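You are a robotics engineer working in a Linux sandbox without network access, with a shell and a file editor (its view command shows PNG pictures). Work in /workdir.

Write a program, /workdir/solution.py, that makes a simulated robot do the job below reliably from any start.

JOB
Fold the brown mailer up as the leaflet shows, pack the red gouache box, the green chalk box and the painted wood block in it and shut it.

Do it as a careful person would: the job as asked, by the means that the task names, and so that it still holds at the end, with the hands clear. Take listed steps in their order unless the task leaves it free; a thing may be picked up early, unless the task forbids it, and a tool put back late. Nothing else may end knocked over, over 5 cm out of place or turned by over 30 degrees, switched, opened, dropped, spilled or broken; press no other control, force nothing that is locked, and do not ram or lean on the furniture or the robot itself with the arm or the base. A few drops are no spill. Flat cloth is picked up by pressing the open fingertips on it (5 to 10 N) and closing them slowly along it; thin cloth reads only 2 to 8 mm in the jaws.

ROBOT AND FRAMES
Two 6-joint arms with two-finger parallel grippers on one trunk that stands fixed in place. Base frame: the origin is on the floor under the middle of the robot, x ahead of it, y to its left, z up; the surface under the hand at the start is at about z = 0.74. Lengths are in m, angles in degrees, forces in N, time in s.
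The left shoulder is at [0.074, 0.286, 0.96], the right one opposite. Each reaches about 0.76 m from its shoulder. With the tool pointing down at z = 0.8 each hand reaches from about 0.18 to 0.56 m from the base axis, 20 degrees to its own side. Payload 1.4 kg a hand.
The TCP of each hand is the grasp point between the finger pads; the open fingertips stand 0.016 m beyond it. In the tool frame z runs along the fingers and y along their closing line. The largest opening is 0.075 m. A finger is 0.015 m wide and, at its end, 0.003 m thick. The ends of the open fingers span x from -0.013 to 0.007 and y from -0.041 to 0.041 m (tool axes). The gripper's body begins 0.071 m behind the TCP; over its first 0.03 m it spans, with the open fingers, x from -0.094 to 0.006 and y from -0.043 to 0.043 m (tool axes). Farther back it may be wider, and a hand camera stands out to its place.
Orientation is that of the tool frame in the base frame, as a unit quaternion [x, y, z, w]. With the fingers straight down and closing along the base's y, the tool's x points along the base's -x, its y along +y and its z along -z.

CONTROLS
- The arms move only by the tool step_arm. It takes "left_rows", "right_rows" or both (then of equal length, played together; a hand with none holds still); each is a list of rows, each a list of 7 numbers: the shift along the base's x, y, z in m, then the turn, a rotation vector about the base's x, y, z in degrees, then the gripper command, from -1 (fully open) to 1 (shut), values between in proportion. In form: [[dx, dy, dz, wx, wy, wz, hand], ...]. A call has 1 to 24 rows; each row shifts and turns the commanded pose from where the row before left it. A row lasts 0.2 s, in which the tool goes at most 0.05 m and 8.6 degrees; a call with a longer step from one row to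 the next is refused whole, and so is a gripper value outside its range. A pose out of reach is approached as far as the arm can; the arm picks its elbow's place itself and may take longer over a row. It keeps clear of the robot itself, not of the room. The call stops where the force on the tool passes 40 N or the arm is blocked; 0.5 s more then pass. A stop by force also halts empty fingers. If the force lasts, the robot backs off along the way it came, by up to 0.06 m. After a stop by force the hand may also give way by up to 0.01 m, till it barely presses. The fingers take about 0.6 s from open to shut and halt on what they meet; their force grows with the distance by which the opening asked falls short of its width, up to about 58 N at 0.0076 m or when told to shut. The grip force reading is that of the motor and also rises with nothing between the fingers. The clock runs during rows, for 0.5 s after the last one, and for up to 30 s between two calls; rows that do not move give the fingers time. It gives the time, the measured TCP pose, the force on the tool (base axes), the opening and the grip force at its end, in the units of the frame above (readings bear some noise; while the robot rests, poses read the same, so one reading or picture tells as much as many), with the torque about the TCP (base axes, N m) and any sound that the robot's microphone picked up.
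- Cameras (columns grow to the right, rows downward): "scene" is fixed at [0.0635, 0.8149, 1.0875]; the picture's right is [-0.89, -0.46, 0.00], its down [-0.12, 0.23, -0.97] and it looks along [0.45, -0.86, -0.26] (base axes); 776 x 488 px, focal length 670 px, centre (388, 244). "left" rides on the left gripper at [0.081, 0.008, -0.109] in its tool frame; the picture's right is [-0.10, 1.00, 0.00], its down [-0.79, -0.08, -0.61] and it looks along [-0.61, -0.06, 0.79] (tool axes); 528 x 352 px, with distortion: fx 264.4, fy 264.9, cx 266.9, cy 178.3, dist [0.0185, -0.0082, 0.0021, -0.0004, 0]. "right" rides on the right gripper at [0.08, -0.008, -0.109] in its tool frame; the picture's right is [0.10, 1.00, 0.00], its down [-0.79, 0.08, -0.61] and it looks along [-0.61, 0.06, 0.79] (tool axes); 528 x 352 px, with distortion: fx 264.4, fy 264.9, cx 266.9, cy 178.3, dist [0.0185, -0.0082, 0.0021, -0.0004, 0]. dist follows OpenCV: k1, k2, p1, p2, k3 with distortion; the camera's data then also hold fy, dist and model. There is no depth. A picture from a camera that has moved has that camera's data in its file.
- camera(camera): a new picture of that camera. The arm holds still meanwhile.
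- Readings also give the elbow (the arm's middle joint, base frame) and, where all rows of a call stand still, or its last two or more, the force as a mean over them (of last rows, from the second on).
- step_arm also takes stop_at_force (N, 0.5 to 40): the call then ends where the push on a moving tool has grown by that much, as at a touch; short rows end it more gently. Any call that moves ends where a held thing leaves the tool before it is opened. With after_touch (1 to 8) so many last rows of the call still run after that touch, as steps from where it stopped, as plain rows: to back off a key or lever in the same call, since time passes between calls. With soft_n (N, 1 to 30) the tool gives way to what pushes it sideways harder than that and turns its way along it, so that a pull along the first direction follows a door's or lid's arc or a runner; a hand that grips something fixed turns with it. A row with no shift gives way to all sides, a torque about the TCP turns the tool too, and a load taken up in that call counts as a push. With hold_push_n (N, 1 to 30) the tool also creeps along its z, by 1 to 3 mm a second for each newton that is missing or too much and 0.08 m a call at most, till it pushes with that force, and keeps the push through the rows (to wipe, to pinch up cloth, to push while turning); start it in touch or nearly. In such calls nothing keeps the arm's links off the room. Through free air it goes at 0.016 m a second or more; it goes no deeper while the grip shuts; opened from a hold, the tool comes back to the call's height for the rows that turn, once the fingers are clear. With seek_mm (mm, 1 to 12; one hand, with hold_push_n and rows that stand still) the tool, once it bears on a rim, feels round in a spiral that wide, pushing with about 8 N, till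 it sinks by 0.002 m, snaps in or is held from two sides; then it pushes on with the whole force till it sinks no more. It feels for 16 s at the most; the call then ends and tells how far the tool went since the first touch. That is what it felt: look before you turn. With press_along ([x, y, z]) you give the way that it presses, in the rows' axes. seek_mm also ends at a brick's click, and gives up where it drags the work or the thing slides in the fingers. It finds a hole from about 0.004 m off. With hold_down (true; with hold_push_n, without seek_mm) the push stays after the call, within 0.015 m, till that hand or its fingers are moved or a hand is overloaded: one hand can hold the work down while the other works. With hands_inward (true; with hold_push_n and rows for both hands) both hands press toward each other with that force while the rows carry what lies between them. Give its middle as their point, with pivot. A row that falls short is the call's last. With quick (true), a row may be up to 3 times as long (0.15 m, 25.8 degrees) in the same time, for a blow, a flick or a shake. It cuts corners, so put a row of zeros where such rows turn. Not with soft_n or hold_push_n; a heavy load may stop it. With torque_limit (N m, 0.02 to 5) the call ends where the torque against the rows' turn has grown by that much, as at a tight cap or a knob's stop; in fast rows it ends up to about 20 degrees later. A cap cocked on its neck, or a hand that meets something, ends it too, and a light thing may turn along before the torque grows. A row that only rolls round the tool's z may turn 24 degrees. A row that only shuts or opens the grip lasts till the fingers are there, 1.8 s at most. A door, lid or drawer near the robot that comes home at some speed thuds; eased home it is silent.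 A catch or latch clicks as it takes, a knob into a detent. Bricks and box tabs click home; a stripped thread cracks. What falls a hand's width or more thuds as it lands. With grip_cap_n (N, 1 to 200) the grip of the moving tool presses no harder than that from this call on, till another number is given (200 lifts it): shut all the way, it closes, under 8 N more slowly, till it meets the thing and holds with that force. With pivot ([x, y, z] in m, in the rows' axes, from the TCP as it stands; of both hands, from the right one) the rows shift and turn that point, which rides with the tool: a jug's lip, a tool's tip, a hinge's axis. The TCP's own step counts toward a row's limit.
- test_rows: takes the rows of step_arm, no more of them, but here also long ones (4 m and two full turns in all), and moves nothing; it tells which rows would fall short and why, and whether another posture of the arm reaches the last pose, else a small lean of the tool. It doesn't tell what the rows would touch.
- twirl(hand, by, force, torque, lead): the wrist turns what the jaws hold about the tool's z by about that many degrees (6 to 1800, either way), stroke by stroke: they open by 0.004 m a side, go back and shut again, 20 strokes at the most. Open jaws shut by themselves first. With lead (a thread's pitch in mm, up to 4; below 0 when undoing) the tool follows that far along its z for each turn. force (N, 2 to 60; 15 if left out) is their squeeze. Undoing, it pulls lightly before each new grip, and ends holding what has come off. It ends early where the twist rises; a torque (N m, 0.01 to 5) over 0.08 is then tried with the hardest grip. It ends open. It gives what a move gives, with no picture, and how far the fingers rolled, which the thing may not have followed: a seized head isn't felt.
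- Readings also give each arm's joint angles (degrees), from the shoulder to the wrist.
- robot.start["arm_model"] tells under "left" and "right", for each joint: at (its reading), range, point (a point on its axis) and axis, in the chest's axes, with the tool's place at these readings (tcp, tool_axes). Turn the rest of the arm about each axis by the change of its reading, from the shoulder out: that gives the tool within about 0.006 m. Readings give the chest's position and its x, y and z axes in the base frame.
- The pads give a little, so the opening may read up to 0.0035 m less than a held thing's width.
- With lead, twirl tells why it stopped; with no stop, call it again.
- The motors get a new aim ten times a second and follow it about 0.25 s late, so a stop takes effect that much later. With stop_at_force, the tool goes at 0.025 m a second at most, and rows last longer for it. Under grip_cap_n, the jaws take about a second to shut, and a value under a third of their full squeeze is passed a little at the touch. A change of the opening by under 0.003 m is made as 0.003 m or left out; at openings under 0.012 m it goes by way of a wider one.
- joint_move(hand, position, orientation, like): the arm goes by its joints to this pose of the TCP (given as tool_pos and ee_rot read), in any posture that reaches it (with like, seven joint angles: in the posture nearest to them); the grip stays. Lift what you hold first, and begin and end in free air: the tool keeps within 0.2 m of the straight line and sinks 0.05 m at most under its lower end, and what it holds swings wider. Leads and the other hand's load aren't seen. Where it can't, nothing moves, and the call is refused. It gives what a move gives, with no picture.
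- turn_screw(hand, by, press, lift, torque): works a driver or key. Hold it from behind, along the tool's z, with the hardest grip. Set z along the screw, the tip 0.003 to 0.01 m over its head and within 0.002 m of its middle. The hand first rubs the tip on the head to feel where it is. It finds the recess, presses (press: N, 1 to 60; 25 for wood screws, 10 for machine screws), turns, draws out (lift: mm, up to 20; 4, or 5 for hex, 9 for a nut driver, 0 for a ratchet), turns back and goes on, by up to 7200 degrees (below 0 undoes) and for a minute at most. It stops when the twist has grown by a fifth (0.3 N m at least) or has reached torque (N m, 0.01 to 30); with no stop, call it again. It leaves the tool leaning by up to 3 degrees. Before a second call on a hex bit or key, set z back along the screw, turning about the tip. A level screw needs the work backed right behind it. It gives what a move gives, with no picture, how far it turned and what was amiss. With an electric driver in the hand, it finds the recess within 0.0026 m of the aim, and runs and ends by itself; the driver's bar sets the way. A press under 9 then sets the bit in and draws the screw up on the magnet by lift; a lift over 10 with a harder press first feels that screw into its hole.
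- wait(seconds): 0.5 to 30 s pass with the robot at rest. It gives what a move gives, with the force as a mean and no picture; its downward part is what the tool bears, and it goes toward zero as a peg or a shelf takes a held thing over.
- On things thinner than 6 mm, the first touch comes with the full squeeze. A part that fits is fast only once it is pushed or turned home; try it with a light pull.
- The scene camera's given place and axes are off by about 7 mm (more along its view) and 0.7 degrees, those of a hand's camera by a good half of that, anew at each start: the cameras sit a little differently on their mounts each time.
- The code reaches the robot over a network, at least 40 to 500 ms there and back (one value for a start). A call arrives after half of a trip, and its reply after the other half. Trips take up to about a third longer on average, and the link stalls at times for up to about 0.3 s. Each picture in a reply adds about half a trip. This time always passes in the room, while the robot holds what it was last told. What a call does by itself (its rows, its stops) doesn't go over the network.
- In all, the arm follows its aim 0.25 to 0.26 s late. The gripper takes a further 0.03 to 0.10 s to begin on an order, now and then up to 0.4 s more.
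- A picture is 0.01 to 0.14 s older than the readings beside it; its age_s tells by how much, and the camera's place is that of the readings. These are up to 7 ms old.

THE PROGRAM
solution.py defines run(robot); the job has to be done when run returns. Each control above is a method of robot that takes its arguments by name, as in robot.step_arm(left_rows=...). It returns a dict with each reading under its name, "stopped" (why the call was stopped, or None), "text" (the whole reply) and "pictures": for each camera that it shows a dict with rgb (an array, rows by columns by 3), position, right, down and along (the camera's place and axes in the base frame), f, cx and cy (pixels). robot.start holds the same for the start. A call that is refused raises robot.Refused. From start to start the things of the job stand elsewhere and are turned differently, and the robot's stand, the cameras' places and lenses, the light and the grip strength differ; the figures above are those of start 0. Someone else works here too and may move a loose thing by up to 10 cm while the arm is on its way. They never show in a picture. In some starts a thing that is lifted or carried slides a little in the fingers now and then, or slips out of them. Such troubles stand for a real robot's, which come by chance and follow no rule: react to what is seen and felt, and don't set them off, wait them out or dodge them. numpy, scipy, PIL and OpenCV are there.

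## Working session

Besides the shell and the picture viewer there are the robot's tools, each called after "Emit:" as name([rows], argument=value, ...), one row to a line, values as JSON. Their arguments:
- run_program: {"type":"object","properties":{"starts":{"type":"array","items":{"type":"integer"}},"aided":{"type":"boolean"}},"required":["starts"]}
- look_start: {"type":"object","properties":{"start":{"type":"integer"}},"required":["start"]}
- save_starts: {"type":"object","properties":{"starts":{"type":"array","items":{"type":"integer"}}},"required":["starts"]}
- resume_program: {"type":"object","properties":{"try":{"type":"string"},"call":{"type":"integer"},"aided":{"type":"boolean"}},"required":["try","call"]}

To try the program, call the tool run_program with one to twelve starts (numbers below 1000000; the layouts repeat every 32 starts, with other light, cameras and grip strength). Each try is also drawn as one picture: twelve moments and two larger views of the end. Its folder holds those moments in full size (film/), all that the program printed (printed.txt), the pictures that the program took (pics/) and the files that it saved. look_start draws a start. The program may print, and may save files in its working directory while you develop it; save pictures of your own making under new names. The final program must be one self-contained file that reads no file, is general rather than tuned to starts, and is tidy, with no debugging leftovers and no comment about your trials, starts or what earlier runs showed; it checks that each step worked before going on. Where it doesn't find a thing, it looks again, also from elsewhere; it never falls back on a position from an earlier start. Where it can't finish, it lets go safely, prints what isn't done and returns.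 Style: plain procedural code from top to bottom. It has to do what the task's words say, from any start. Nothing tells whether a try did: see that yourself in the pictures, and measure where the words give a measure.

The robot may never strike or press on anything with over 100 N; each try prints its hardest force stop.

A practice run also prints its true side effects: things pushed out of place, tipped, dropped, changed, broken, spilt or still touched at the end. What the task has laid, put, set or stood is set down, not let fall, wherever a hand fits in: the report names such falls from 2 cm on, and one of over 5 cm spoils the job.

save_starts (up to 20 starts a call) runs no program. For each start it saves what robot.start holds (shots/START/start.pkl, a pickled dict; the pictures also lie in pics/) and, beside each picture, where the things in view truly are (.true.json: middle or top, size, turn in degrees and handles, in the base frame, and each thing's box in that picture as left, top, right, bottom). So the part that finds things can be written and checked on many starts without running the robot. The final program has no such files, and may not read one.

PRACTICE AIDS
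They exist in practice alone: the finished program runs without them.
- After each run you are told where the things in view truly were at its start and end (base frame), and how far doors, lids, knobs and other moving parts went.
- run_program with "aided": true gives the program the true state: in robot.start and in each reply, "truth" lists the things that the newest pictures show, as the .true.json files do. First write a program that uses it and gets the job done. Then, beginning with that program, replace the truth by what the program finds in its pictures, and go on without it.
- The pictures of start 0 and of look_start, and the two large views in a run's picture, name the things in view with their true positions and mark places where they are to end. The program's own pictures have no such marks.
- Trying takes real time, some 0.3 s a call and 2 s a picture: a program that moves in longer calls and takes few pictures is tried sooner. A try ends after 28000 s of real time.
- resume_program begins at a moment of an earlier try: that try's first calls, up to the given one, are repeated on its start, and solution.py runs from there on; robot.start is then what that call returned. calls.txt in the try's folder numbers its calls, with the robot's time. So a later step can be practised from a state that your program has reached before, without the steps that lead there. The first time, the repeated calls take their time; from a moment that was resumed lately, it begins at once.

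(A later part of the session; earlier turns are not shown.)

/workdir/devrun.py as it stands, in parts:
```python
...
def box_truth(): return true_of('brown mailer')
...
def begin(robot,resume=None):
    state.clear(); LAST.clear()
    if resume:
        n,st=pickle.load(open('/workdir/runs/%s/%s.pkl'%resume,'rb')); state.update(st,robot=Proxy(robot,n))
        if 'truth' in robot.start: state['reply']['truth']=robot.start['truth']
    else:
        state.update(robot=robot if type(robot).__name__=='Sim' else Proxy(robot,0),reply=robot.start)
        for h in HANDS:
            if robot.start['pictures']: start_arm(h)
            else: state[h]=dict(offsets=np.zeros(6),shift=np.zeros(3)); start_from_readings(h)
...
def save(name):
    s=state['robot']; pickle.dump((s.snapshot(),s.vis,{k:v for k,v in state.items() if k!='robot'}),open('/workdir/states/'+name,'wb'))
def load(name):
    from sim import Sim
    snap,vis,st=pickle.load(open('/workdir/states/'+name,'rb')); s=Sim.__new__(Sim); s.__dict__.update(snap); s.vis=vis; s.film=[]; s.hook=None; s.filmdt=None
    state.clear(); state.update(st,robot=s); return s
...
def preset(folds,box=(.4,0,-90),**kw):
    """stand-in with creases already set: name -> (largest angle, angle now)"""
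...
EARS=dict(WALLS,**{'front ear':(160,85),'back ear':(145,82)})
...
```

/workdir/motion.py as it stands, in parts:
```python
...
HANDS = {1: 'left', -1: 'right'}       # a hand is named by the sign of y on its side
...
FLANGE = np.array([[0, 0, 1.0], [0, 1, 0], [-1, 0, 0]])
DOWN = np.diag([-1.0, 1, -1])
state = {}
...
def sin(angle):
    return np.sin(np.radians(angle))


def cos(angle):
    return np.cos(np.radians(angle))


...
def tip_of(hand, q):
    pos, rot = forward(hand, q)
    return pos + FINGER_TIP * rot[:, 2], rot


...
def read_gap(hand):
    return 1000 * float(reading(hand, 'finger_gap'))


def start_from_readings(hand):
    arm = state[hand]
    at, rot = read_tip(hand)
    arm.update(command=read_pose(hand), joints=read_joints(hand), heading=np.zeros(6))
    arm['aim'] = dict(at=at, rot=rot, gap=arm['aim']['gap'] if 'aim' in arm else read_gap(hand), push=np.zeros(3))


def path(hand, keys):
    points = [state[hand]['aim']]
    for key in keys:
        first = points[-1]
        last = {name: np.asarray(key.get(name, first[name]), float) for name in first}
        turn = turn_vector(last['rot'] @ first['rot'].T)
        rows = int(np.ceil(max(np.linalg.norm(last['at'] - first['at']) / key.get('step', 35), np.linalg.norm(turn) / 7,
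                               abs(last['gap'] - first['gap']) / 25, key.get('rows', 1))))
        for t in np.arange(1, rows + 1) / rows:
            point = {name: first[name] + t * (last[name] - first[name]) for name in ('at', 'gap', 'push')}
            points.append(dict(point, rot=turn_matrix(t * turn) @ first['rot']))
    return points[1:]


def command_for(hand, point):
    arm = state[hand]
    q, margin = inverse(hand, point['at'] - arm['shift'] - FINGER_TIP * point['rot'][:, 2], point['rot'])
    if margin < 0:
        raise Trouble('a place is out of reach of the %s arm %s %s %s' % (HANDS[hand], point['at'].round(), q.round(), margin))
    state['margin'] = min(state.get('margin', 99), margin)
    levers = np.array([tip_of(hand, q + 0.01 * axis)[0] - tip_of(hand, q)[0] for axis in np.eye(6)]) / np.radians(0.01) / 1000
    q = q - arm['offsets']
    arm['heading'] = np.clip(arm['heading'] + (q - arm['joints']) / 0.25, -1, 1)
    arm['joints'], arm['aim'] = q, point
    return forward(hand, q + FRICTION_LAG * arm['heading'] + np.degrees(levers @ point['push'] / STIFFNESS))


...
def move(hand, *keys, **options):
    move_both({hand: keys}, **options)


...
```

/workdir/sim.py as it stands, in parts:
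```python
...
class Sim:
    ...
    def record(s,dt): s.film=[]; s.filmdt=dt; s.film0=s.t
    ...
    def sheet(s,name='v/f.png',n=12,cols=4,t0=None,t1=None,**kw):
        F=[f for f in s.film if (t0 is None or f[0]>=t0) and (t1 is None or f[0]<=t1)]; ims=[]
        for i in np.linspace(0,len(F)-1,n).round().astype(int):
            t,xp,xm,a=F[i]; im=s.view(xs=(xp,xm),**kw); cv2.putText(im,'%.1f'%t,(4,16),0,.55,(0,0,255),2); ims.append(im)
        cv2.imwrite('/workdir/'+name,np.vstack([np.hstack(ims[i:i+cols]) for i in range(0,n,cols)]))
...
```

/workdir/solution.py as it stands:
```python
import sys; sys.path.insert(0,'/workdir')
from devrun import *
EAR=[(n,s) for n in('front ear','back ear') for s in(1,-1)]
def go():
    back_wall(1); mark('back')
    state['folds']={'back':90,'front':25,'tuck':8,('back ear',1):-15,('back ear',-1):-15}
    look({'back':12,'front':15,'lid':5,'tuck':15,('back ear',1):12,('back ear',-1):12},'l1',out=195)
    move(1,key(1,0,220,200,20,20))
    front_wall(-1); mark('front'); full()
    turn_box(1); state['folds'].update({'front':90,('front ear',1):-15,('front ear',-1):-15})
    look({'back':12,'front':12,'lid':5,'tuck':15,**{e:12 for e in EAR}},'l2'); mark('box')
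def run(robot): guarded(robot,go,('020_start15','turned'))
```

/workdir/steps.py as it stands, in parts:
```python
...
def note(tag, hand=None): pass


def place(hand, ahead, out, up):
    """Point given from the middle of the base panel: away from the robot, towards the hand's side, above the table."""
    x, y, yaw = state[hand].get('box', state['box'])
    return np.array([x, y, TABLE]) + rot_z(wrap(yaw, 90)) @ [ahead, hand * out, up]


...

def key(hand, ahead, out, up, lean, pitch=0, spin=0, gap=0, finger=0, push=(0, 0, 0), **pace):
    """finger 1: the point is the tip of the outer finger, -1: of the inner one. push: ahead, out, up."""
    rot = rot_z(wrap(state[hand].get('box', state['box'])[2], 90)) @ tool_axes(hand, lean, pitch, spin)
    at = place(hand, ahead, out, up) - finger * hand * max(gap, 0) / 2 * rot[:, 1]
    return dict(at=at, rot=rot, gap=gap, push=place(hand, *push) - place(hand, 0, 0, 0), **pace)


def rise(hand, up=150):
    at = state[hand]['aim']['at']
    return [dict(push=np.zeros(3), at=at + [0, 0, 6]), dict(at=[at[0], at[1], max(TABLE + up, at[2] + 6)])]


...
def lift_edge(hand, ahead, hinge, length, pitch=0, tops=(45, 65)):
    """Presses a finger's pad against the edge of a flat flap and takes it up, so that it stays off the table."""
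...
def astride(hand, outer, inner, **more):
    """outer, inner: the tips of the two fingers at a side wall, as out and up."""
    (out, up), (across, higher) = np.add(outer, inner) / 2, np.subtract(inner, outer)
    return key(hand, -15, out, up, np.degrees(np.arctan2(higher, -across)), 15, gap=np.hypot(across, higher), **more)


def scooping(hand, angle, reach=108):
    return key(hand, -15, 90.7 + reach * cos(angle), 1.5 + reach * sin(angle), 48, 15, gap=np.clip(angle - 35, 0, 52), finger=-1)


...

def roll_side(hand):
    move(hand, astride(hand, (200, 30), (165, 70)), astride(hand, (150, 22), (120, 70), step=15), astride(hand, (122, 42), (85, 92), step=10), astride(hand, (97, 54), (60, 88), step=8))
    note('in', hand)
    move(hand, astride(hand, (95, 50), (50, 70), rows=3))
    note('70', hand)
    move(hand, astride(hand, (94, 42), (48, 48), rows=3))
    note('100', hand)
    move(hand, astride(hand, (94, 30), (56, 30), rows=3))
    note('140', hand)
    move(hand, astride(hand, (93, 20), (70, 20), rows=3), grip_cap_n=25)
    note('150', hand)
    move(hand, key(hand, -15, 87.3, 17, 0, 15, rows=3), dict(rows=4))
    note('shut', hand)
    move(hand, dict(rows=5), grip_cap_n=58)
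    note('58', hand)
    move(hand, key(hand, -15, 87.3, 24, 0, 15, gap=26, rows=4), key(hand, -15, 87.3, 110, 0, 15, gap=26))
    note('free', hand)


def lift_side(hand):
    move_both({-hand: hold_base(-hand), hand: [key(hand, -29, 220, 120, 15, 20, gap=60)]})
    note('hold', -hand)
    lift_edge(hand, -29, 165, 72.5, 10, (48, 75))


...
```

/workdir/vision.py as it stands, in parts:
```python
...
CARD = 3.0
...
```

```bash
cd /workdir
cat runs/036_start15/solution.py; grep -v '^\s*$' runs/036_start15/printed.txt | cut -c1-160 | head -20;  grep -v '^\s*$' runs/035_start15/printed.txt | cut -c1-160 | head -14; grep -v '^\s*$' runs/026_start15/printed.txt | grep -A1 -B1 over | cut -c1-160; grep -v '^\s*$' runs/034_start15/printed.txt | cut -c1-160
```

```text
import sys; sys.path.insert(0,'/workdir')
from devrun import *
def go():
    hand=1
    def astride(outer, inner, ahead, pitch, **more):
        (out, up), (across, higher) = np.add(outer, inner) / 2, np.subtract(inner, outer)
        return key(hand, ahead, out, up, np.degrees(np.arctan2(higher, -across)), pitch, gap=np.hypot(across, higher), **more)
    def scooping(angle, gap, **more):
        return key(hand, 5 + angle / 9, 90.7 + 108 * cos(angle), 1.5 + 108 * sin(angle), 48, 15 + angle / 7, gap=gap, finger=-1, **more)
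    def tell(tag):
        note(tag,hand); T=true_folds(); print('     ',[T.get((k,-1)) for k in('outer','top','inner','front ear','back ear')],T.get('front'),T.get('back'),reading(hand,'gripper_force'), 'tip up %.0f'%(read_tip(hand)[0][2]-TABLE))
    move(hand, key(hand, 5, 275, 40, 48, 15), key(hand, 5, 260, 10, 48, 15), scooping(5, 0, step=12),
         *[scooping(a, max(0, a - 40)) for a in range(10, 91, 5)], astride((96, 58), (58, 102), 20, 35, rows=3))
    move(hand, astride((95, 52), (44, 86), 30, 44, rows=3), astride((94, 48), (44, 62), 34, 50, rows=3), astride((94, 38), (54, 40), 34, 50, rows=3))
    tell('140')
    move(hand, astride((93, 30), (68, 30), 34, 50, rows=3), key(hand, 34, 87.5, 28, 0, 50, rows=3), dict(rows=2), grip_cap_n=58)
    tell('shut'); snap()
    for cap,gap,up,f in [(58,18,26,0),(58,0,26,0),(8,0,22,10),(8,0,22,25),(58,0,22,25),(58,14,22,25),(58,0,22,25),(58,14,22,25)]:
        move(hand,key(hand,34,87.5 if gap==0 else 93-gap/2,up,0,50,gap=gap,rows=4,push=(0,0,-f)),dict(rows=3),grip_cap_n=cap); tell('%d %d %d'%(cap,gap,f))
        if cap==8 and f==25: snap(); snap(1)
    move(hand, key(hand, 34, 87.5, 28, 0, 50, gap=26, rows=4), key(hand, -10, 87.5, 110, 0, 35, gap=26)); note('free',hand); full(); mark('rolled')
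def run(robot): guarded(robot,go,('034_start15','lifted'))
161 361 140    l e(7,-2,7) w2 F(-2,2,2) g40 lbe=93 lI=119 lt=14 lO=91 rfe=84 F=76 lfe=92 rbe=80 B=78 box(0,-5,-1)
      [90.9, 14.3, 119.4, 92.5, 92.9] 76.3 78.1 1.0 tip up 46
162 363 shut   l e(9,-3,15) w3 F(-7,4,12) g17 lbe=90 lI=124 lt=38 lfe=90
      [90.3, 37.8, 124.2, 89.9, 90.0] 76.7 78.3 39.3 tip up 43
164 365 58 18 0 l e(11,-3,14) w4 F(-6,5,8) g20
      [90.3, 36.3, 123.7, 89.9, 89.9] 77.4 78.6 17.0 tip up 40
165 367 58 0 0 l e(12,-1,14) w4 F(-2,2,6) g12 lt=49 F=78
      [90.4, 48.7, 124.1, 89.9, 89.9] 77.9 79.0 38.1 tip up 40
166 370 8 0 10 l e(11,0,9) w3 F(-1,2,15) g17 lI=122 lt=46
      [90.3, 46.1, 121.8, 89.9, 89.8] 78.7 79.4 9.4 tip up 31
42, 0.432]
left_contact_force: [-0.1, -0.3, 0.7]
left_mean force: [1.73, -0.24, 26.74]
left_moment: [-0.03, 0.13, 0.08]
left_finger_gap: 0.0174
left_gripper_force: 6.4
left_joint angles: [38.5, 31.3, 0.0, 131.9, -29.6, 115.4, 28.1]
left_elbow: [0.183, 0.2021, 1.1859]
right_tool_pos: [0.3733, -0.0618, 0.7545]
right_ee_rot: [-0.021, 0.986, 0.044, 0.161]
160 359 140    l e(4,0,4) w1 F(-2,2,3) g38 lI=120 lt=14 lfe=90 lO=90 rfe=84 F=76 lbe=91 rbe=80 B=78 box(-1,-4,0)
161 361 150    l e(4,-1,10) w1 F(-3,2,6) g26 lI=126 lt=22
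165 363 25 0 28 l e(5,-3,13) w1 F(0,-1,8) g21 lI=124 lt=31
      [90.3, 31.0, 124.3, 89.9, 89.8] 76.8 78.3 20.1
166 365 25 22 28 l e(5,-1,5) w2 F(-1,3,4) g24
      [90.3, 30.8, 124.9, 89.9, 89.9] 77.2 78.4 14.9
167 367 25 0 24 l e(6,-2,7) w1 F(-1,0,7) g19 lt=40
      [90.3, 39.9, 123.6, 89.9, 89.9] 77.8 78.6 20.5
168 370 58 0 24 l e(5,2,5) w1 F(-1,1,8) g8 lt=55 F=78
      [90.4, 55.0, 123.8, 90.0, 90.0] 78.3 79.1 45.7
169 372 58 18 24 l e(5,0,5) w1 F(-2,4,4) g18 lI=122 lt=44
      [90.3, 44.0, 121.9, 89.9, 89.9] 79.0 79.4 6.2
170 374 58 0 22 l e(6,3,6) w1 F(-2,1,8) g8 lt=56
      [90.4, 56.3, 123.2, 89.9, 89.9] 79.4 79.7 55.0
 90 172 under  l e(19,10,16) w5 F(-2,8,7) g0 Lid=3 B=51
 93 178 over   l e(1,-1,1) w2 F(2,2,12) g0 B=146 Lid=-1 rbe=-25 lbe=-25
 96 186 free   l e(-2,1,-4) w0 F(0,0,-2) g0 B=85 lbe=-13 rbe=-13
--
 99 196 hold   l e(0,1,-4) w1 F(-2,3,18) g0 B=76 F=21
103 204 over   r e(-2,1,0) w2 F(-4,5,5) g0 F=138 rfe=-5 lfe=-5
106 213 free   r e(-5,3,-3) w0 F(-4,-1,-1) g0 F=81 rfe=-1 lfe=-1
[396.9  -3.3 -91. ] [396.  -8. -91.]
115 229 look   box(-1,-4,0)
      agree 443 front 82/? back 77/?
116 234 hold   r e(-1,4,0) w1 F(-1,1,21) g0 F=81 B=76
118 239 sweep  l e(-1,7,-6) w2 F(2,1,0) g0 lbe=37 B=91
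119 241 sweep  l e(2,7,-6) w2 F(1,2,1) g0 lbe=91 B=82
120 242 sweep  l e(-2,2,-5) w2 F(-3,1,2) g0 lbe=141 B=61
122 249 free   l e(4,-1,-1) w2 F(2,0,-2) g0 lbe=82
124 258 sweep  l e(1,4,-4) w2 F(-2,2,2) g64 lfe=110 F=76
125 261 over   l e(2,2,-3) w1 F(1,0,-2) g10 lfe=168 F=90
126 263 free   l e(9,-2,4) w2 F(0,-1,-2) g53 F=77 lfe=85
128 271 erect  l e(4,1,-6) w2 F(4,1,0) g0 lW=9 B=92
129 274 free   l e(3,2,-2) w1 F(-3,-1,0) g0 B=80 lW=2
131 280 hold   l e(-1,1,-3) w1 F(0,0,18) g0
133 285 sweep  r e(3,8,-5) w2 F(2,1,-2) g0 rbe=34 B=90
134 286 sweep  r e(3,9,-6) w2 F(0,1,2) g0 rbe=86 B=85
135 288 sweep  r e(0,4,-4) w1 F(-2,1,1) g0 rbe=139 B=65
137 295 free   r e(6,1,5) w2 F(1,-1,0) g0 rbe=80
139 303 sweep  r e(2,7,-5) w2 F(-1,3,1) g64 rfe=105
140 306 over   r e(3,4,-3) w2 F(1,1,0) g10 rfe=168 F=89
141 309 free   r e(8,-2,8) w2 F(-1,0,-1) g53 F=76 rfe=85
143 317 erect  r e(4,3,-5) w1 F(5,1,-2) g0 rW=9 B=92
144 319 free   r e(1,-1,-1) w1 F(-3,-1,1) g0 B=80 rW=2
148 324 look  
      agree 390 front 83/? back 82/?
151 324 full   lfe=85 rfe=84 rbe=80 lbe=82 box(-1,-4,0)
MARK ears call 151 real 519
152 329 hold   r e(-2,3,0) w1 F(-2,4,25) g0 F=76 B=80
154 337 top    l e(-1,-1,-3) w1 F(0,5,0) g60 lI=31 lt=16
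157 348 top    l e(-1,-7,-6) w2 F(-1,4,1) g60 lI=63 lO=4
158 350 set    l e(-3,3,-4) w1 F(4,0,-1) g60 lI=29 lt=3 lO=0
MARK lifted call 158 real 607
159 354 scoop  l e(-3,3,-5) w2 F(2,2,-2) g0 lI=43 lt=9 lO=21
160 357 90     l e(2,0,0) w1 F(-1,2,2) g50 lI=54 lt=12 lO=64
161 359 in     l e(1,-1,2) w1 F(0,1,3) g57 lt=9 lI=44 lfe=90 lO=90 lbe=90 B=79
162 360 65     l e(3,-2,2) w2 F(-1,1,1) g60 lt=15 lI=61 lfe=96 lO=92 lbe=97
163 362 100    l e(3,-1,3) w1 F(-2,1,2) g51 lI=87 lfe=98 lbe=100
164 363 140    l e(3,-1,3) w1 F(-2,2,2) g40 lI=118 lfe=91 lbe=91
165 365 150    l e(3,-1,12) w1 F(-3,3,7) g26 lI=126 lt=22
166 367 near   l e(5,-3,14) w1 F(-2,1,13) g21 lI=124 lt=33
167 369 shut   l e(5,-2,14) w1 F(-1,1,11) g19 lt=37
168 371 down   l e(2,1,15) w1 F(-3,2,27) g15 lt=44 F=78
169 373 free   l e(3,-3,1) w1 F(-1,0,0) g26 lI=73 lt=20 lfe=85 lO=51 lbe=82
172 373 full   rfe=84 lI=72 F=78 rbe=80 lt=20 lfe=85 B=79 lO=50 lbe=82 box(-1,-4,0)
MARK rolled call 172 real 734
```

```bash
cd /workdir && python3 - <<'E'
s=open('/workdir/steps.py').read()
a=s.index("def astride")
s=s[:a]+'''def erect_front(hand):
    pushing = lambda ahead, up=52, **more: key(hand, ahead, 65, up, 25, 20, **more)
    move(hand, key(hand, -110, 170, 90, 30, 20), pushing(-110, 80), pushing(-100), pushing(-53, step=8), dict(rows=3))
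    note('erect', hand)
    move(hand, pushing(-80, step=5), pushing(-90, 110))
    note('free', hand)


def pinch_ears(hand):
    """Takes both ears of one side between the fingers and draws them down, which stands both walls upright."""
    at_ears = lambda up, gap, out=87.4, **more: key(hand, 0, out, up, 0, 24, gap=gap, **more)
    move(hand, at_ears(115, 44, 93), at_ears(34, 44, 93, step=15), at_ears(34, 0, rows=3), dict(rows=6), grip_cap_n=5)
    note('pinch', hand)
    move(hand, at_ears(22, 0, push=(0, 0, -8), rows=6))
    note('stroke', hand)
    move(hand, at_ears(14, 0, push=(0, 0, -10), rows=4))
    note('stroke', hand)
    move(hand, dict(rows=4), grip_cap_n=30)
    note('firm', hand)


'''+s[a:]
a=s.index("def roll_side"); b=s.index("def lift_side")
s=s[:a]+'''def roll_side(hand):
    move(hand, key(hand, -15, 275, 40, 48, 15), key(hand, -15, 260, 10, 48, 15), dict(scooping(hand, 5), step=12),
         *[scooping(hand, angle) for angle in range(10, 91, 5)], astride(hand, (96, 58), (58, 102), rows=3))
    note('in', hand)
    move(hand, astride(hand, (95, 52), (44, 86), rows=3), astride(hand, (94, 48), (44, 62), rows=3))
    note('100', hand)
    move(hand, astride(hand, (94, 38), (54, 40), rows=3))
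    note('140', hand)
    move(hand, astride(hand, (93, 28), (68, 28), rows=3), grip_cap_n=25)
    note('150', hand)
    move(hand, key(hand, -15, 87.3, 25, 0, 15, rows=3), dict(rows=4))
    note('shut', hand)
    move(hand, dict(rows=5), grip_cap_n=58)
    note('58', hand)


'''+s[b:]
open('/workdir/steps.py','w').write(s)
E
cat > t3.py <<'E'
from devrun import *
s=preset(dict(EARS,**{'front wall':(143,82),'back wall':(142,80)})); s.record(.2); t0=s.t
try:
    lift_side(1); move(-1,*rise(-1,110)); move(1,key(1,0,230,130,20,20)); t0=s.t; pinch_ears(-1); save('pinched'); t1=s.t; roll_side(1)
except Trouble as e: print(e)
s.sheet(name='v/f3.png',az=-100,el=10,dist=.4,at=(.4,-.08,.81),n=8,t0=t0+1,t1=t1)
E
python3 t3.py | cut -c1-220
```

```text
  3   3 preset F=82 B=80 T=11 rbe=82 rfe=85 lbe=82 lfe=85  {}
  4   8 hold   r e(-3,-3,2) w1 F(-2,1,27) g0  {rf1|base 15 rf-1|base 15}
  6  16 top    l e(0,-6,0) w1 F(0,4,3) g60 lt=7 lI=45 box(2,0,0)  {lf1|table 16 lf1|lI 13}
  9  26 top    l e(2,-12,-7) w3 F(0,1,0) g60 lO=2 lt=9 lI=75 box(4,0,-1)  {lf1|lI 9 lf-1|lI 2 lf1|table 17}
 10  28 set    l e(0,3,0) w1 F(0,0,0) g60 lt=2 lI=40  {lf1|lI 1}
 13  36 pinch  r e(-1,1,0) w0 F(0,0,0) g3 rfe=90  {rf1|base 15 rf-1|base 15 rf-1|rfe 2 rf1|rfe 2}
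 14  38 stroke r e(0,1,10) w1 F(-4,1,16) g3 F=84  {rf1|rfe 4 rf-1|rfe 2 rf-1|rbe 13}
 15  39 stroke r e(-3,4,8) w2 F(-5,1,17) g4 B=92 Lid=-2 T=8 rbe=79 rfe=88 lO=0 box(9,-1,2)  {rf1|rfe 8 rf-1|rfe 3 rf-1|rbe 20 rmotor|T 1}
 16  41 firm   r e(-3,3,8) w2 F(-7,3,25) g3  {rf1|rfe 18 rf-1|rfe 10 rf-1|rbe 20}
 18  48 in     l e(1,-11,22) w4 F(-3,0,8) g58 F=91 B=81 rbe=78 lbe=110 lfe=90 lO=88 lt=23 lI=88 box(15,-1,0)  {rf1|rfe 18 rf-1|rfe 14 rf-1|rbe 21 lf-1|lI 1 lf1|lI 13}
 19  50 100    l e(6,-20,14) w5 F(-2,-2,2) g52 lbe=89 lt=42 lI=109  {lf1|lI 9 rf1|rfe 9 rf-1|rfe 8 rf-1|rbe 10}
 20  51 140    l e(8,-21,14) w5 F(0,-3,4) g40 lt=44 lI=117  {lf1|lI 4 rf1|rfe 11 rf-1|rfe 10 rf-1|rbe 8}
 21  52 150    l e(10,-22,17) w5 F(0,-3,5) g25 box(16,0,0) CLEAR38  {lf1|lI 8 rf1|rfe 10 rf-1|rfe 9 rf-1|rbe 7}
 22  54 shut   l e(11,-20,10) w4 F(-3,-3,6) g0 rbe=75 CLEAR43  {lf1|lI 6 rf1|rfe 9 rf-1|rfe 9 rf-1|rbe 5}
 23  56 58     l e(11,-19,10) w4 F(-3,-3,5) g0 box(17,0,0)  {lf1|lI 5 rf1|rfe 7 rf-1|rfe 7 rf-1|rbe 3 lf-1|lI 1}
```

View /workdir/v/f3.png

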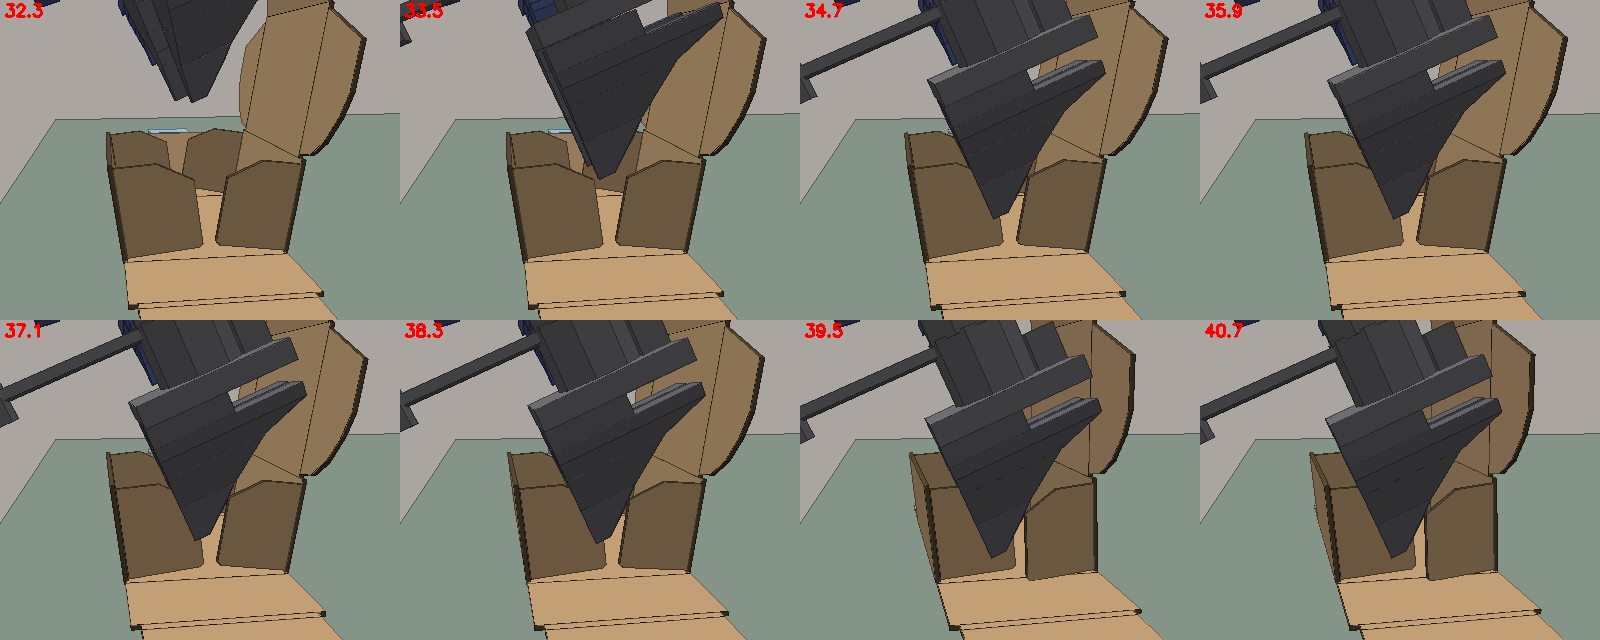

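```bash
cd /workdir && python3 - <<'E'
s=open('/workdir/steps.py').read()
a=s.index("    at_ears = lambda"); b=s.index("def astride")
s=s[:a]+'''    at_ears = lambda up, gap, out=87.4, **more: key(hand, 0, out, up, 0, 24, gap=gap, **more)
    move(hand, at_ears(115, 44, 93), at_ears(40, 44, 93, step=15), at_ears(16, 44, 91, step=8), at_ears(16, 0, rows=3), dict(rows=6), grip_cap_n=5)
    note('pinch', hand)
    move(hand, at_ears(CARD + 2, 0, push=(0, 0, -8), rows=6))
    note('stroke', hand)
    move(hand, at_ears(CARD + 2, 0, push=(0, 0, -14), rows=3), dict(rows=3))
    note('stroke', hand)


'''+s[b:]
open('/workdir/steps.py','w').write(s)
E
sed -i 's/t0=s.t; pinch_ears(-1)/state["box"]=box_truth(); t0=s.t; pinch_ears(-1)/; s/^s.sheet.*/s.sheet(name="v\/f3.png",az=180,el=4,dist=.4,at=(.4,.12,.81),n=16,t0=t1+1,t1=s.t-5)/' t3.py
python3 t3.py | cut -c1-220 | tail -9
```

```text
 13  37 pinch  r e(0,0,0) w0 F(0,0,0) g3 rbe=90 rfe=90 box(2,0,0)  {rf1|base 15 rf-1|base 15 rf-1|rbe 2 rf1|rfe 2 rf-1|rfe 2 rf1|rbe 2}
 14  38 stroke r e(0,0,0) w0 F(-1,2,12) g3 F=90 B=85  {rf1|rfe 4 rf1|rbe 4 rf-1|rfe 2 rf-1|rbe 2 rf1|base 6 rf-1|base 3 rf-1|rO 1}
 15  40 stroke r e(1,0,0) w0 F(-2,2,19) g3  {rf1|base 9 rf1|rfe 2 rf1|rbe 3 rf-1|base 5 rf-1|rfe 1 rf-1|rbe 2 rf-1|rO 3}
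 17  48 in     l e(0,0,1) w0 F(0,0,0) g58 lbe=89 lfe=89 lO=87 lt=5 lI=57  {rf1|rfe 3 rf1|rbe 3 rf-1|rfe 1 rf-1|rbe 2 rf-1|rO 3 lf1|lI 1 lf-1|lI 1 lf1|lt 1 lf1|lO 2}
 18  50 100    l e(3,-1,3) w1 F(0,0,1) g52 lO=90 lt=11 lI=97  {lf1|lO 5 lf-1|lI 2 rf1|rfe 2 rf1|rbe 3 rf-1|rfe 2 rf-1|rbe 1 rf-1|rO 3}
 19  51 140    l e(5,-2,4) w1 F(0,1,2) g40 F=88 B=83 lI=124  {lf-1|lI 2 rf1|rfe 6 rf1|rbe 7 rf-1|rfe 2 rf-1|rbe 4 rf-1|rO 3 lf1|lO 6 lmotor|T 5}
 20  52 150    l e(5,-2,9) w1 F(2,-1,4) g26 lt=14 lI=139  {lf-1|lI 7 rf1|rfe 3 rf1|rbe 3 rf-1|rfe 1 rf-1|rbe 2 rf-1|rO 3 lf1|lO 10}
 21  54 shut   l e(5,1,8) w1 F(0,-2,6) g8 lt=50 lI=129 box(3,0,0)  {lf1|lO 20 lf-1|lI 26 rf1|rfe 3 rf1|rbe 3 rf-1|rfe 2 rf-1|rbe 1 rf-1|rO 4}
 22  56 58     l e(6,1,8) w1 F(-3,0,11) g8 Lid=-2  {lf1|lO 30 lf-1|lI 41 rf1|rfe 3 rf1|rbe 3 rf-1|rfe 1 rf-1|rbe 1 rf-1|rO 5}
```

View /workdir/v/f3.png

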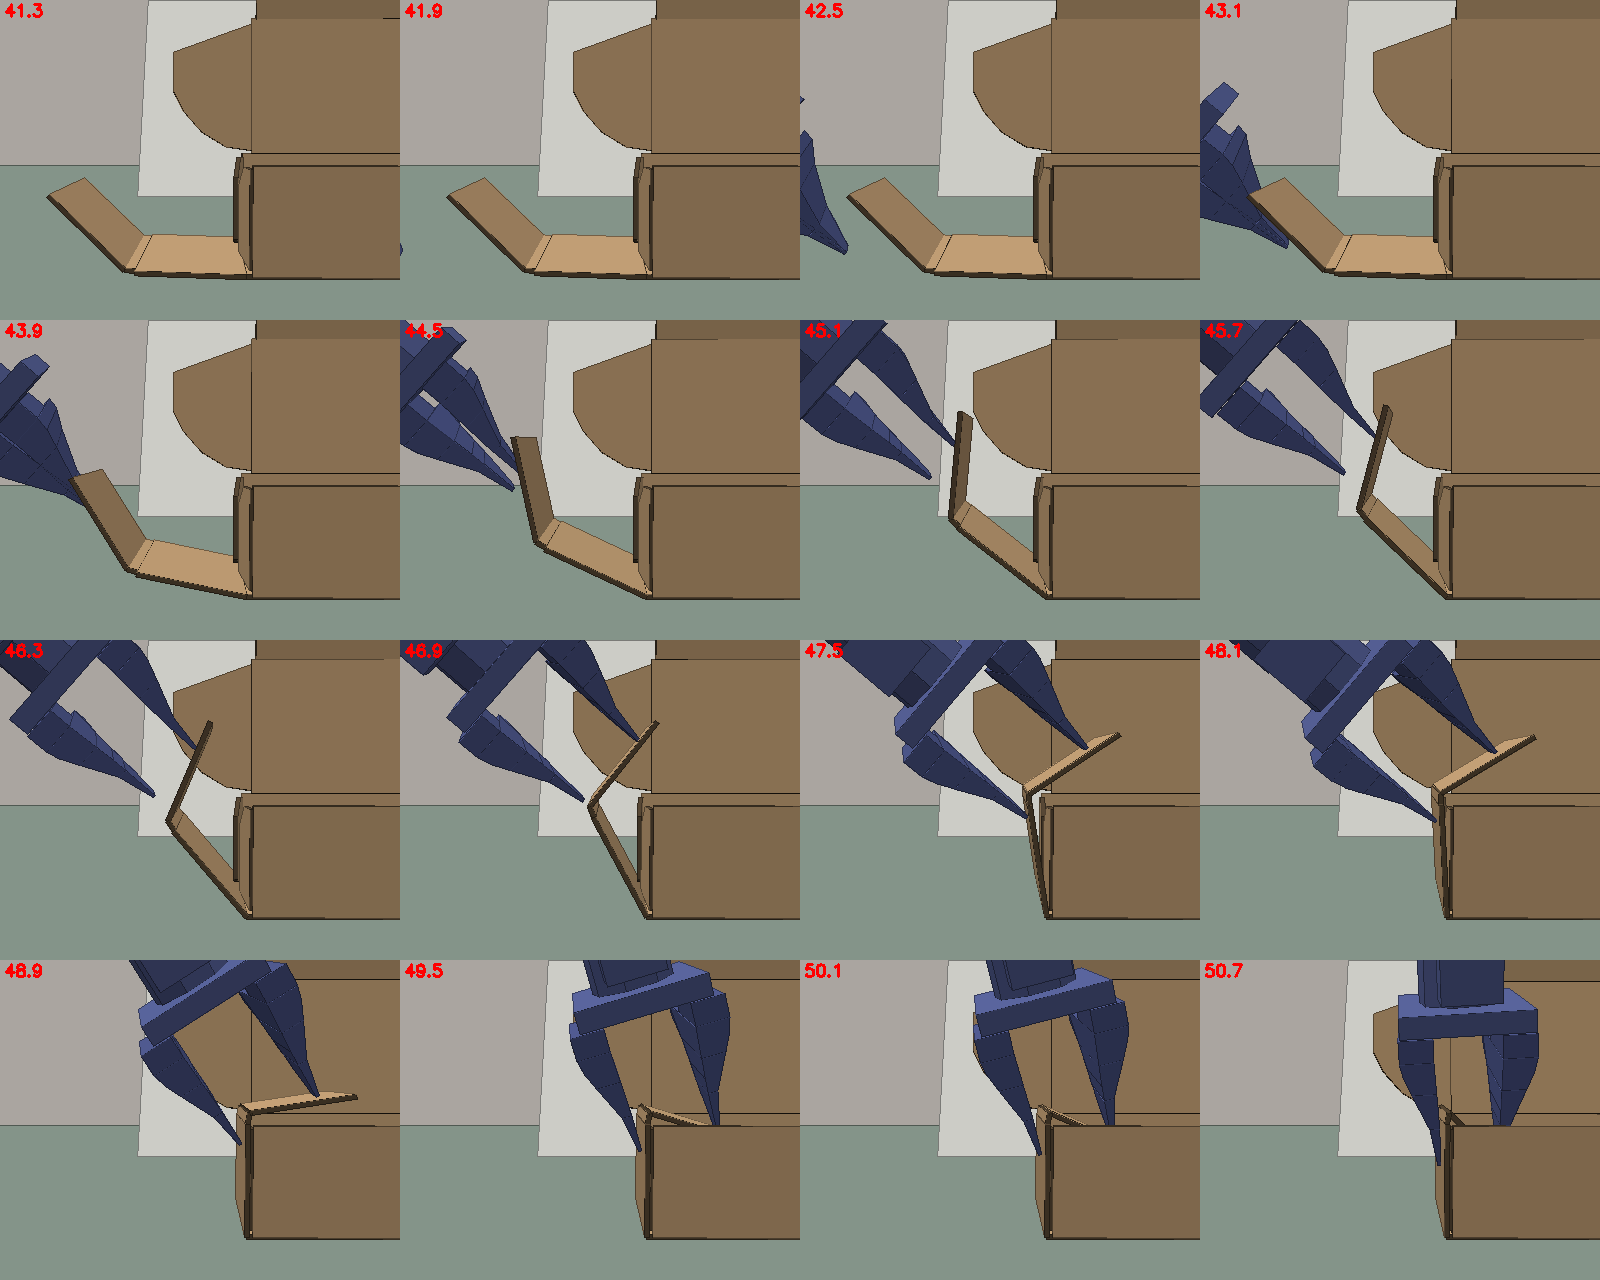

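```bash
cd /workdir && python3 - <<'E'
s=open('/workdir/motion.py').read()
s=s.replace("""    levers = np.array([tip_of(hand, q + 0.01 * axis)[0] - tip_of(hand, q)[0] for axis in np.eye(6)]) / np.radians(0.01) / 1000
""","""    contacts = np.array([at + rot @ point['contact'] for at, rot in (tip_of(hand, q + 0.01 * axis) for axis in np.eye(7, 6))])
    levers = (contacts[:6] - contacts[6]) / np.radians(0.01) / 1000
""")
s=s.replace("else read_gap(hand), push=np.zeros(3))","else read_gap(hand), push=np.zeros(3), contact=np.zeros(3))")
s=s.replace("for name in ('at', 'gap', 'push')}","for name in ('at', 'gap', 'push', 'contact')}")
s=s.replace("DOWN = np","PALM = np.array([6, 0, -87.0])\nDOWN = np")
open('/workdir/motion.py','w').write(s)
s=open('/workdir/devrun.py').read()
s=s.replace("        if 'truth' in robot.start: state['reply']","        for h in HANDS: state[h]['aim'].setdefault('contact',np.zeros(3))\n        if 'truth' in robot.start: state['reply']")
open('/workdir/devrun.py','w').write(s)
s=open('/workdir/steps.py').read()
s=s.replace("def key(hand, ahead, out, up, lean, pitch=0, spin=0, gap=0, finger=0, push=(0, 0, 0), **pace):","def key(hand, ahead, out, up, lean, pitch=0, spin=0, gap=0, finger=0, push=(0, 0, 0), contact=(0, 0, 0), **pace):")
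s=s.replace("push=place(hand, *push) - place(hand, 0, 0, 0), **pace)","push=place(hand, *push) - place(hand, 0, 0, 0), contact=contact, **pace)")
s=s.replace("key(hand, 0, out, up, 0, 24, gap=gap, **more)","key(hand, 3, out, up, 0, 32, gap=gap, **more)")
a=s.index("def astride"); b=s.index("def lift_side")
s=s[:a]+'''def astride(hand, outer, inner, ahead=0, pitch=32, **more):
    """outer, inner: the tips of the two fingers at a side wall, as out and up."""
    (out, up), (across, higher) = np.add(outer, inner) / 2, np.subtract(inner, outer)
    return key(hand, ahead, out, up, np.degrees(np.arctan2(higher, -across)), pitch, gap=np.hypot(across, higher), **more)


def scoop_side(hand):
    scooping = lambda angle: key(hand, -10, 90.7 + 108 * cos(angle), 1.5 + 108 * sin(angle), 48, 15 + angle / 6, gap=np.clip(angle - 35, 0, 52), finger=-1)
    move(hand, key(hand, -10, 275, 40, 48, 15), key(hand, -10, 260, 10, 48, 15), dict(scooping(5), step=12),
         *map(scooping, range(10, 91, 5)), astride(hand, (96, 58), (58, 102), rows=3))
    note('in', hand)


def iron_side(hand):
    ironing = lambda out, up, lean=72, gap=0, **more: key(hand, 0, out, up, lean, 20, gap=gap, finger=1, **more)
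    move(hand, ironing(94, 70, 60, 60, rows=3), ironing(90, 80, 72, 65, rows=3), ironing(76, 88, 72, 65, rows=2))
    note('crest', hand)
    move(hand, ironing(56, 84, 72, 65, rows=3), ironing(48, 75, 72, 65, push=(0, -2, -5), rows=3))
    note('5', hand)
    move(hand, ironing(44, 70, 72, 65, push=(0, -2, -14), rows=4), dict(rows=14))
    note('14', hand)
    move(hand, ironing(50, 80, 72, 65, rows=4), ironing(110, 95, 72, 65, rows=3), ironing(190, 80, 55, 55))
    note('free', hand)


def roll_side(hand):
    move(hand, astride(hand, (95, 52), (44, 86), 5, 35, rows=3), astride(hand, (94, 48), (44, 62), 10, 38, rows=3))
    note('100', hand)
    move(hand, astride(hand, (94, 38), (54, 40), 15, 42, rows=3))
    note('140', hand)
    move(hand, astride(hand, (93, 28), (67, 28), 18, 42, rows=3), grip_cap_n=25)
    note('150', hand)


def press_crest(hand):
    down = lambda up, gap, force, **more: key(hand, 18, 93 - gap / 2, up, 0, 42, gap=gap, push=(0, 0, -force), contact=PALM, **more)
    move(hand, down(22, 21, 3, rows=3))
    note('21', hand)
    move(hand, down(14, 21, 8, rows=4))
    note('8N', hand)
    move(hand, down(12, 21, 18, rows=4), dict(rows=2))
    note('18N', hand)
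    move(hand, down(12, 21, 25, rows=3), dict(rows=2))
    note('25N', hand)
    move(hand, down(12, 14, 25, rows=3), dict(rows=2))
    note('g14', hand)
    move(hand, dict(down(12, 10, 25, rows=3), gap=0), dict(rows=4))
    note('shut', hand)


def leave_side(hand):
    move(hand, key(hand, 18, 87.3, 20, 0, 42, gap=26, rows=5), key(hand, -10, 87.3, 110, 0, 35, gap=26))
    note('free', hand)


'''+s[b:]
s=s.replace("lift_edge(hand, -29, 165, 72.5, 10, (48, 75))","lift_edge(hand, -29, 165, 72.5, 18, (48, 75))")
open('/workdir/steps.py','w').write(s)
E
cat > t3.py <<'E'
from devrun import *
s=preset(dict(EARS,**{'front wall':(143,82),'back wall':(142,80)})); s.record(.2); t0=s.t
try:
    lift_side(1); move(-1,*rise(-1,110)); move(1,key(1,0,230,130,20,20)); state["box"]=box_truth(); pinch_ears(-1); scoop_side(1); save('in'); t1=s.t; roll_side(1); press_crest(1); leave_side(1)
    s.sheet(name="v/f3.png",az=170,el=25,dist=.3,at=(.4,.08,.80),n=8,t0=t1+3,t1=s.t-2)
    s=load('in'); iron_side(1); scoop_side(1); roll_side(1); press_crest(1); leave_side(1)
except Trouble as e: print(e)
E
python3 t3.py | cut -c1-250 | sed 's/rf-*1|r[fb]e [0-9]* *//g; s/rf-*1|base [0-9]* *//g; s/rf-*1|rO [0-9]* *//g'
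```

```text
  3   3 preset F=82 B=80 T=11 rbe=82 rfe=85 lbe=82 lfe=85  {}
  4   8 hold   r e(-3,-3,2) w1 F(-2,1,27) g0  {}
  6  16 top    l e(-1,-6,0) w1 F(-2,4,3) g60 lt=7 lI=45 box(2,0,0)  {lf1|table 21 lf1|lI 9}
  9  26 top    l e(0,-12,-6) w3 F(0,1,1) g60 lO=3 lt=9 lI=74 box(4,0,-1)  {lf1|lI 9 lf-1|lI 2 lf1|table 19}
 10  28 set    l e(0,3,0) w1 F(0,0,0) g60 lt=2 lI=40  {lf1|lI 1}
 13  37 pinch  r e(0,0,-1) w0 F(0,0,0) g3 rbe=90 rfe=90 box(1,0,0)  {}
 14  38 stroke r e(0,0,1) w0 F(-1,1,9) g3 F=89 B=84  {}
 15  40 stroke r e(0,0,1) w0 F(-2,2,18) g3  {}
 17  48 in     l e(-2,0,-1) w1 F(-1,1,-1) g58 lbe=89 lfe=90 lO=89 lt=6 lI=57  {lf-1|lI 1 lf1|lI 0 lf1|lO 2}
 18  50 100    l e(0,-1,2) w0 F(-1,0,1) g52 lt=11 lI=101  {lf1|lO 7 lf-1|lI 2 }
 19  51 140    l e(0,-1,2) w0 F(0,0,1) g40 lI=129  {lf-1|lI 2 lf1|lO 4}
 20  52 150    l e(0,-1,5) w1 F(-2,1,4) g26 lO=90 lt=20 lI=137  {lf1|lO 10 lf-1|lI 7 }
 21  53 21     l e(3,-1,4) w1 F(-2,0,5) g21 lt=31 lI=134  {lf1|lO 3 lf-1|lI 4 }
 22  55 8N     l e(3,-2,4) w1 F(3,-2,3) g22 lt=33  {lf1|lO 5 lf-1|lI 3 lbody|lt 7}
 23  56 18N    l e(4,-2,6) w2 F(6,-5,18) g22 box(3,0,0)  {lbody|lt 37 lf1|lO 6 lf-1|lI 3 }
 24  58 25N    l e(4,-1,6) w2 F(-18,-6,48) g23  {lbody|lt 47 lf1|lO 5 lf-1|lI 3 }
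 25  60 g14    l e(5,-2,6) w2 F(-10,-5,36) g16 lt=40  {lbody|lt 54 lf1|lO 17 lf-1|lI 11 }
 26  62 shut   l e(5,0,5) w2 F(-1,-1,21) g9 lt=54 lI=126  {lbody|lt 28 lf1|lO 16 lf-1|lI 32 }
 27  64 free   l e(4,-3,6) w1 F(0,0,0) g26 lbe=85 lfe=88 lO=55 lt=31 lI=85  {lbody|lt 15 lf1|lO 18 lf-1|lI 9 }
 18  50 crest  l e(3,14,-12) w4 F(-2,9,0) g65 rO=2 lbe=98 lfe=108 lO=91 lt=3 lI=41 tilt2  {lf1|lO 12 lf-1|lI 1 lf1|lt 3}
 19  52 5      l e(27,33,-4) w8 F(-1,18,4) g65 rbe=91 rO=0 lbe=106 lfe=134 lt=9 box(15,-10,-7)  {lf1|lO 51 lf1|lt 30 }
 20  56 14     l e(34,35,1) w9 F(-3,21,20) g64 B=81 rfe=88 lbe=104 lfe=136 lt=11 box(18,-12,-10)  {lf1|lO 64 lf1|lt 42 }
 21  59 free   l e(2,1,1) w0 F(0,0,0) g55 F=85 lbe=85 lfe=89 lO=54 lt=3 box(17,-11,-8)  {lf1|lO 40 lf1|lt 23 lf1|lI 2}
 23  66 in     l e(-3,-1,-1) w1 F(-1,0,1) g58 lbe=89 lO=86 lt=6 lI=60 box(18,-9,-9)  {lf-1|lI 3 lf1|lO 4 }
 24  68 100    l e(1,-4,4) w1 F(0,0,1) g52 lO=89 lt=10 lI=100  {lf-1|lI 2 lf1|lO 5}
 25  69 140    l e(0,-5,2) w1 F(0,0,0) g40 lI=130  {lf-1|lI 2 lf1|lO 5}
 26  70 150    l e(1,-4,7) w1 F(0,1,-1) g26 lt=28 lI=132  {lf-1|lI 9 lf1|lO 10}
 27  72 21     l e(3,-4,6) w1 F(-1,0,6) g21 lt=40 lI=130  {lf1|lO 11 lf-1|lI 6 }
 28  73 8N     l e(4,-4,8) w2 F(-3,3,15) g21 lt=41  {lf1|lO 5 lf-1|lI 3 lf-1|F 6 }
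 29  75 18N    l e(8,-5,7) w2 F(4,1,15) g21  {lf1|lO 6 lf-1|F 13 lf-1|lI 3 }
 30  76 25N    l e(11,-5,4) w3 F(-3,-2,26) g21  {lf1|lO 6 lf-1|F 17 lf-1|lI 3 }
 31  78 g14    l e(12,-6,5) w3 F(8,-1,19) g16 lt=47 box(19,-8,-9)  {lf1|lO 17 lf-1|F 20 lf-1|lI 5 }
 32  80 shut   l e(12,-7,5) w3 F(3,2,24) g14  {lf1|lO 22 lf-1|F 21 lf-1|lI 10 }
 33  82 free   l e(4,-3,6) w1 F(0,0,0) g26 lbe=85 lO=55 lt=25 lI=83 box(16,-5,-7)  {lf1|lO 21 lf-1|F 23 lf-1|lI 9 }
```

```bash
cd /workdir && python3 - <<'E'
s=open('/workdir/steps.py').read()
a=s.index("def press_crest"); b=s.index("def leave_side")
s=s[:a]+'''def press_crest(hand):
    down = lambda up, out, gap, force, drag=0, **more: key(hand, 18, out, up, 0, 42, gap=gap, push=(0, -drag, -force), contact=PALM, **more)
    move(hand, down(22, 83, 20, 3, rows=3), down(14, 83, 20, 8, rows=4), down(12, 83, 20, 16, rows=3))
    note('16N', hand)
    move(hand, down(12, 83, 36, 18, 3, rows=3), down(10, 80, 36, 20, 6, rows=3), dict(rows=3))
    note('drag', hand)
    move(hand, down(10, 85, 22, 20, 0, rows=4), dict(rows=2))
    note('22', hand)
    move(hand, down(10, 87, 0, 20, rows=4), dict(rows=4))
    note('shut', hand)


'''+s[b:]
open('/workdir/steps.py','w').write(s)
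E
cat > t4.py <<'E'
from devrun import *
s=load('in'); s.record(.2); t1=s.t; roll_side(1); press_crest(1); leave_side(1)
s.sheet(name="v/f3.png",az=170,el=25,dist=.3,at=(.4,.08,.80),n=8,t0=t1+3,t1=s.t-2)
E
python3 t4.py | cut -c1-250 | sed 's/rf-*1|r[fb]e [0-9]* *//g; s/rf-*1|base [0-9]* *//g; s/rf-*1|rO [0-9]* *//g'
```

```text
 18  50 100    l e(0,-1,2) w0 F(-1,0,1) g52 F=88 B=84 T=11 rbe=90 rfe=90 lbe=90 lfe=90 lO=90 lt=11 lI=101 box(2,0,0)  {lf1|lO 7 lf-1|lI 2 }
 19  51 140    l e(0,-1,2) w0 F(0,0,1) g40 lI=129  {lf-1|lI 2 lf1|lO 4}
 20  52 150    l e(0,-1,5) w1 F(-2,1,4) g26 lt=20 lI=137  {lf1|lO 10 lf-1|lI 7 }
 21  55 16N    l e(4,-2,5) w1 F(5,-5,17) g21 lt=34 lI=133  {lf1|lO 8 lf-1|lI 5 lbody|lt 34}
 22  57 drag   l e(4,-5,3) w2 F(-11,4,25) g36 lbe=93 lfe=93 lt=90 lI=79 CLEAR34  {lbody|lt 34 lf1|lO 4 lf-1|lI 3 }
 23  59 22     l e(4,-4,3) w2 F(-5,-3,22) g22 lbe=89 lfe=90 CLEAR42  {lbody|lt 25 lf1|lO 12 lf-1|lI 1}
 24  61 shut   l e(4,1,3) w1 F(-2,-1,18) g9 lI=90  {lbody|lt 22 lf1|lO 13 lf-1|lI 13}
 25  63 free   l e(3,-3,6) w1 F(0,0,0) g26  {lbody|lt 8 lf1|lO 13 lf-1|lI 13 }
```

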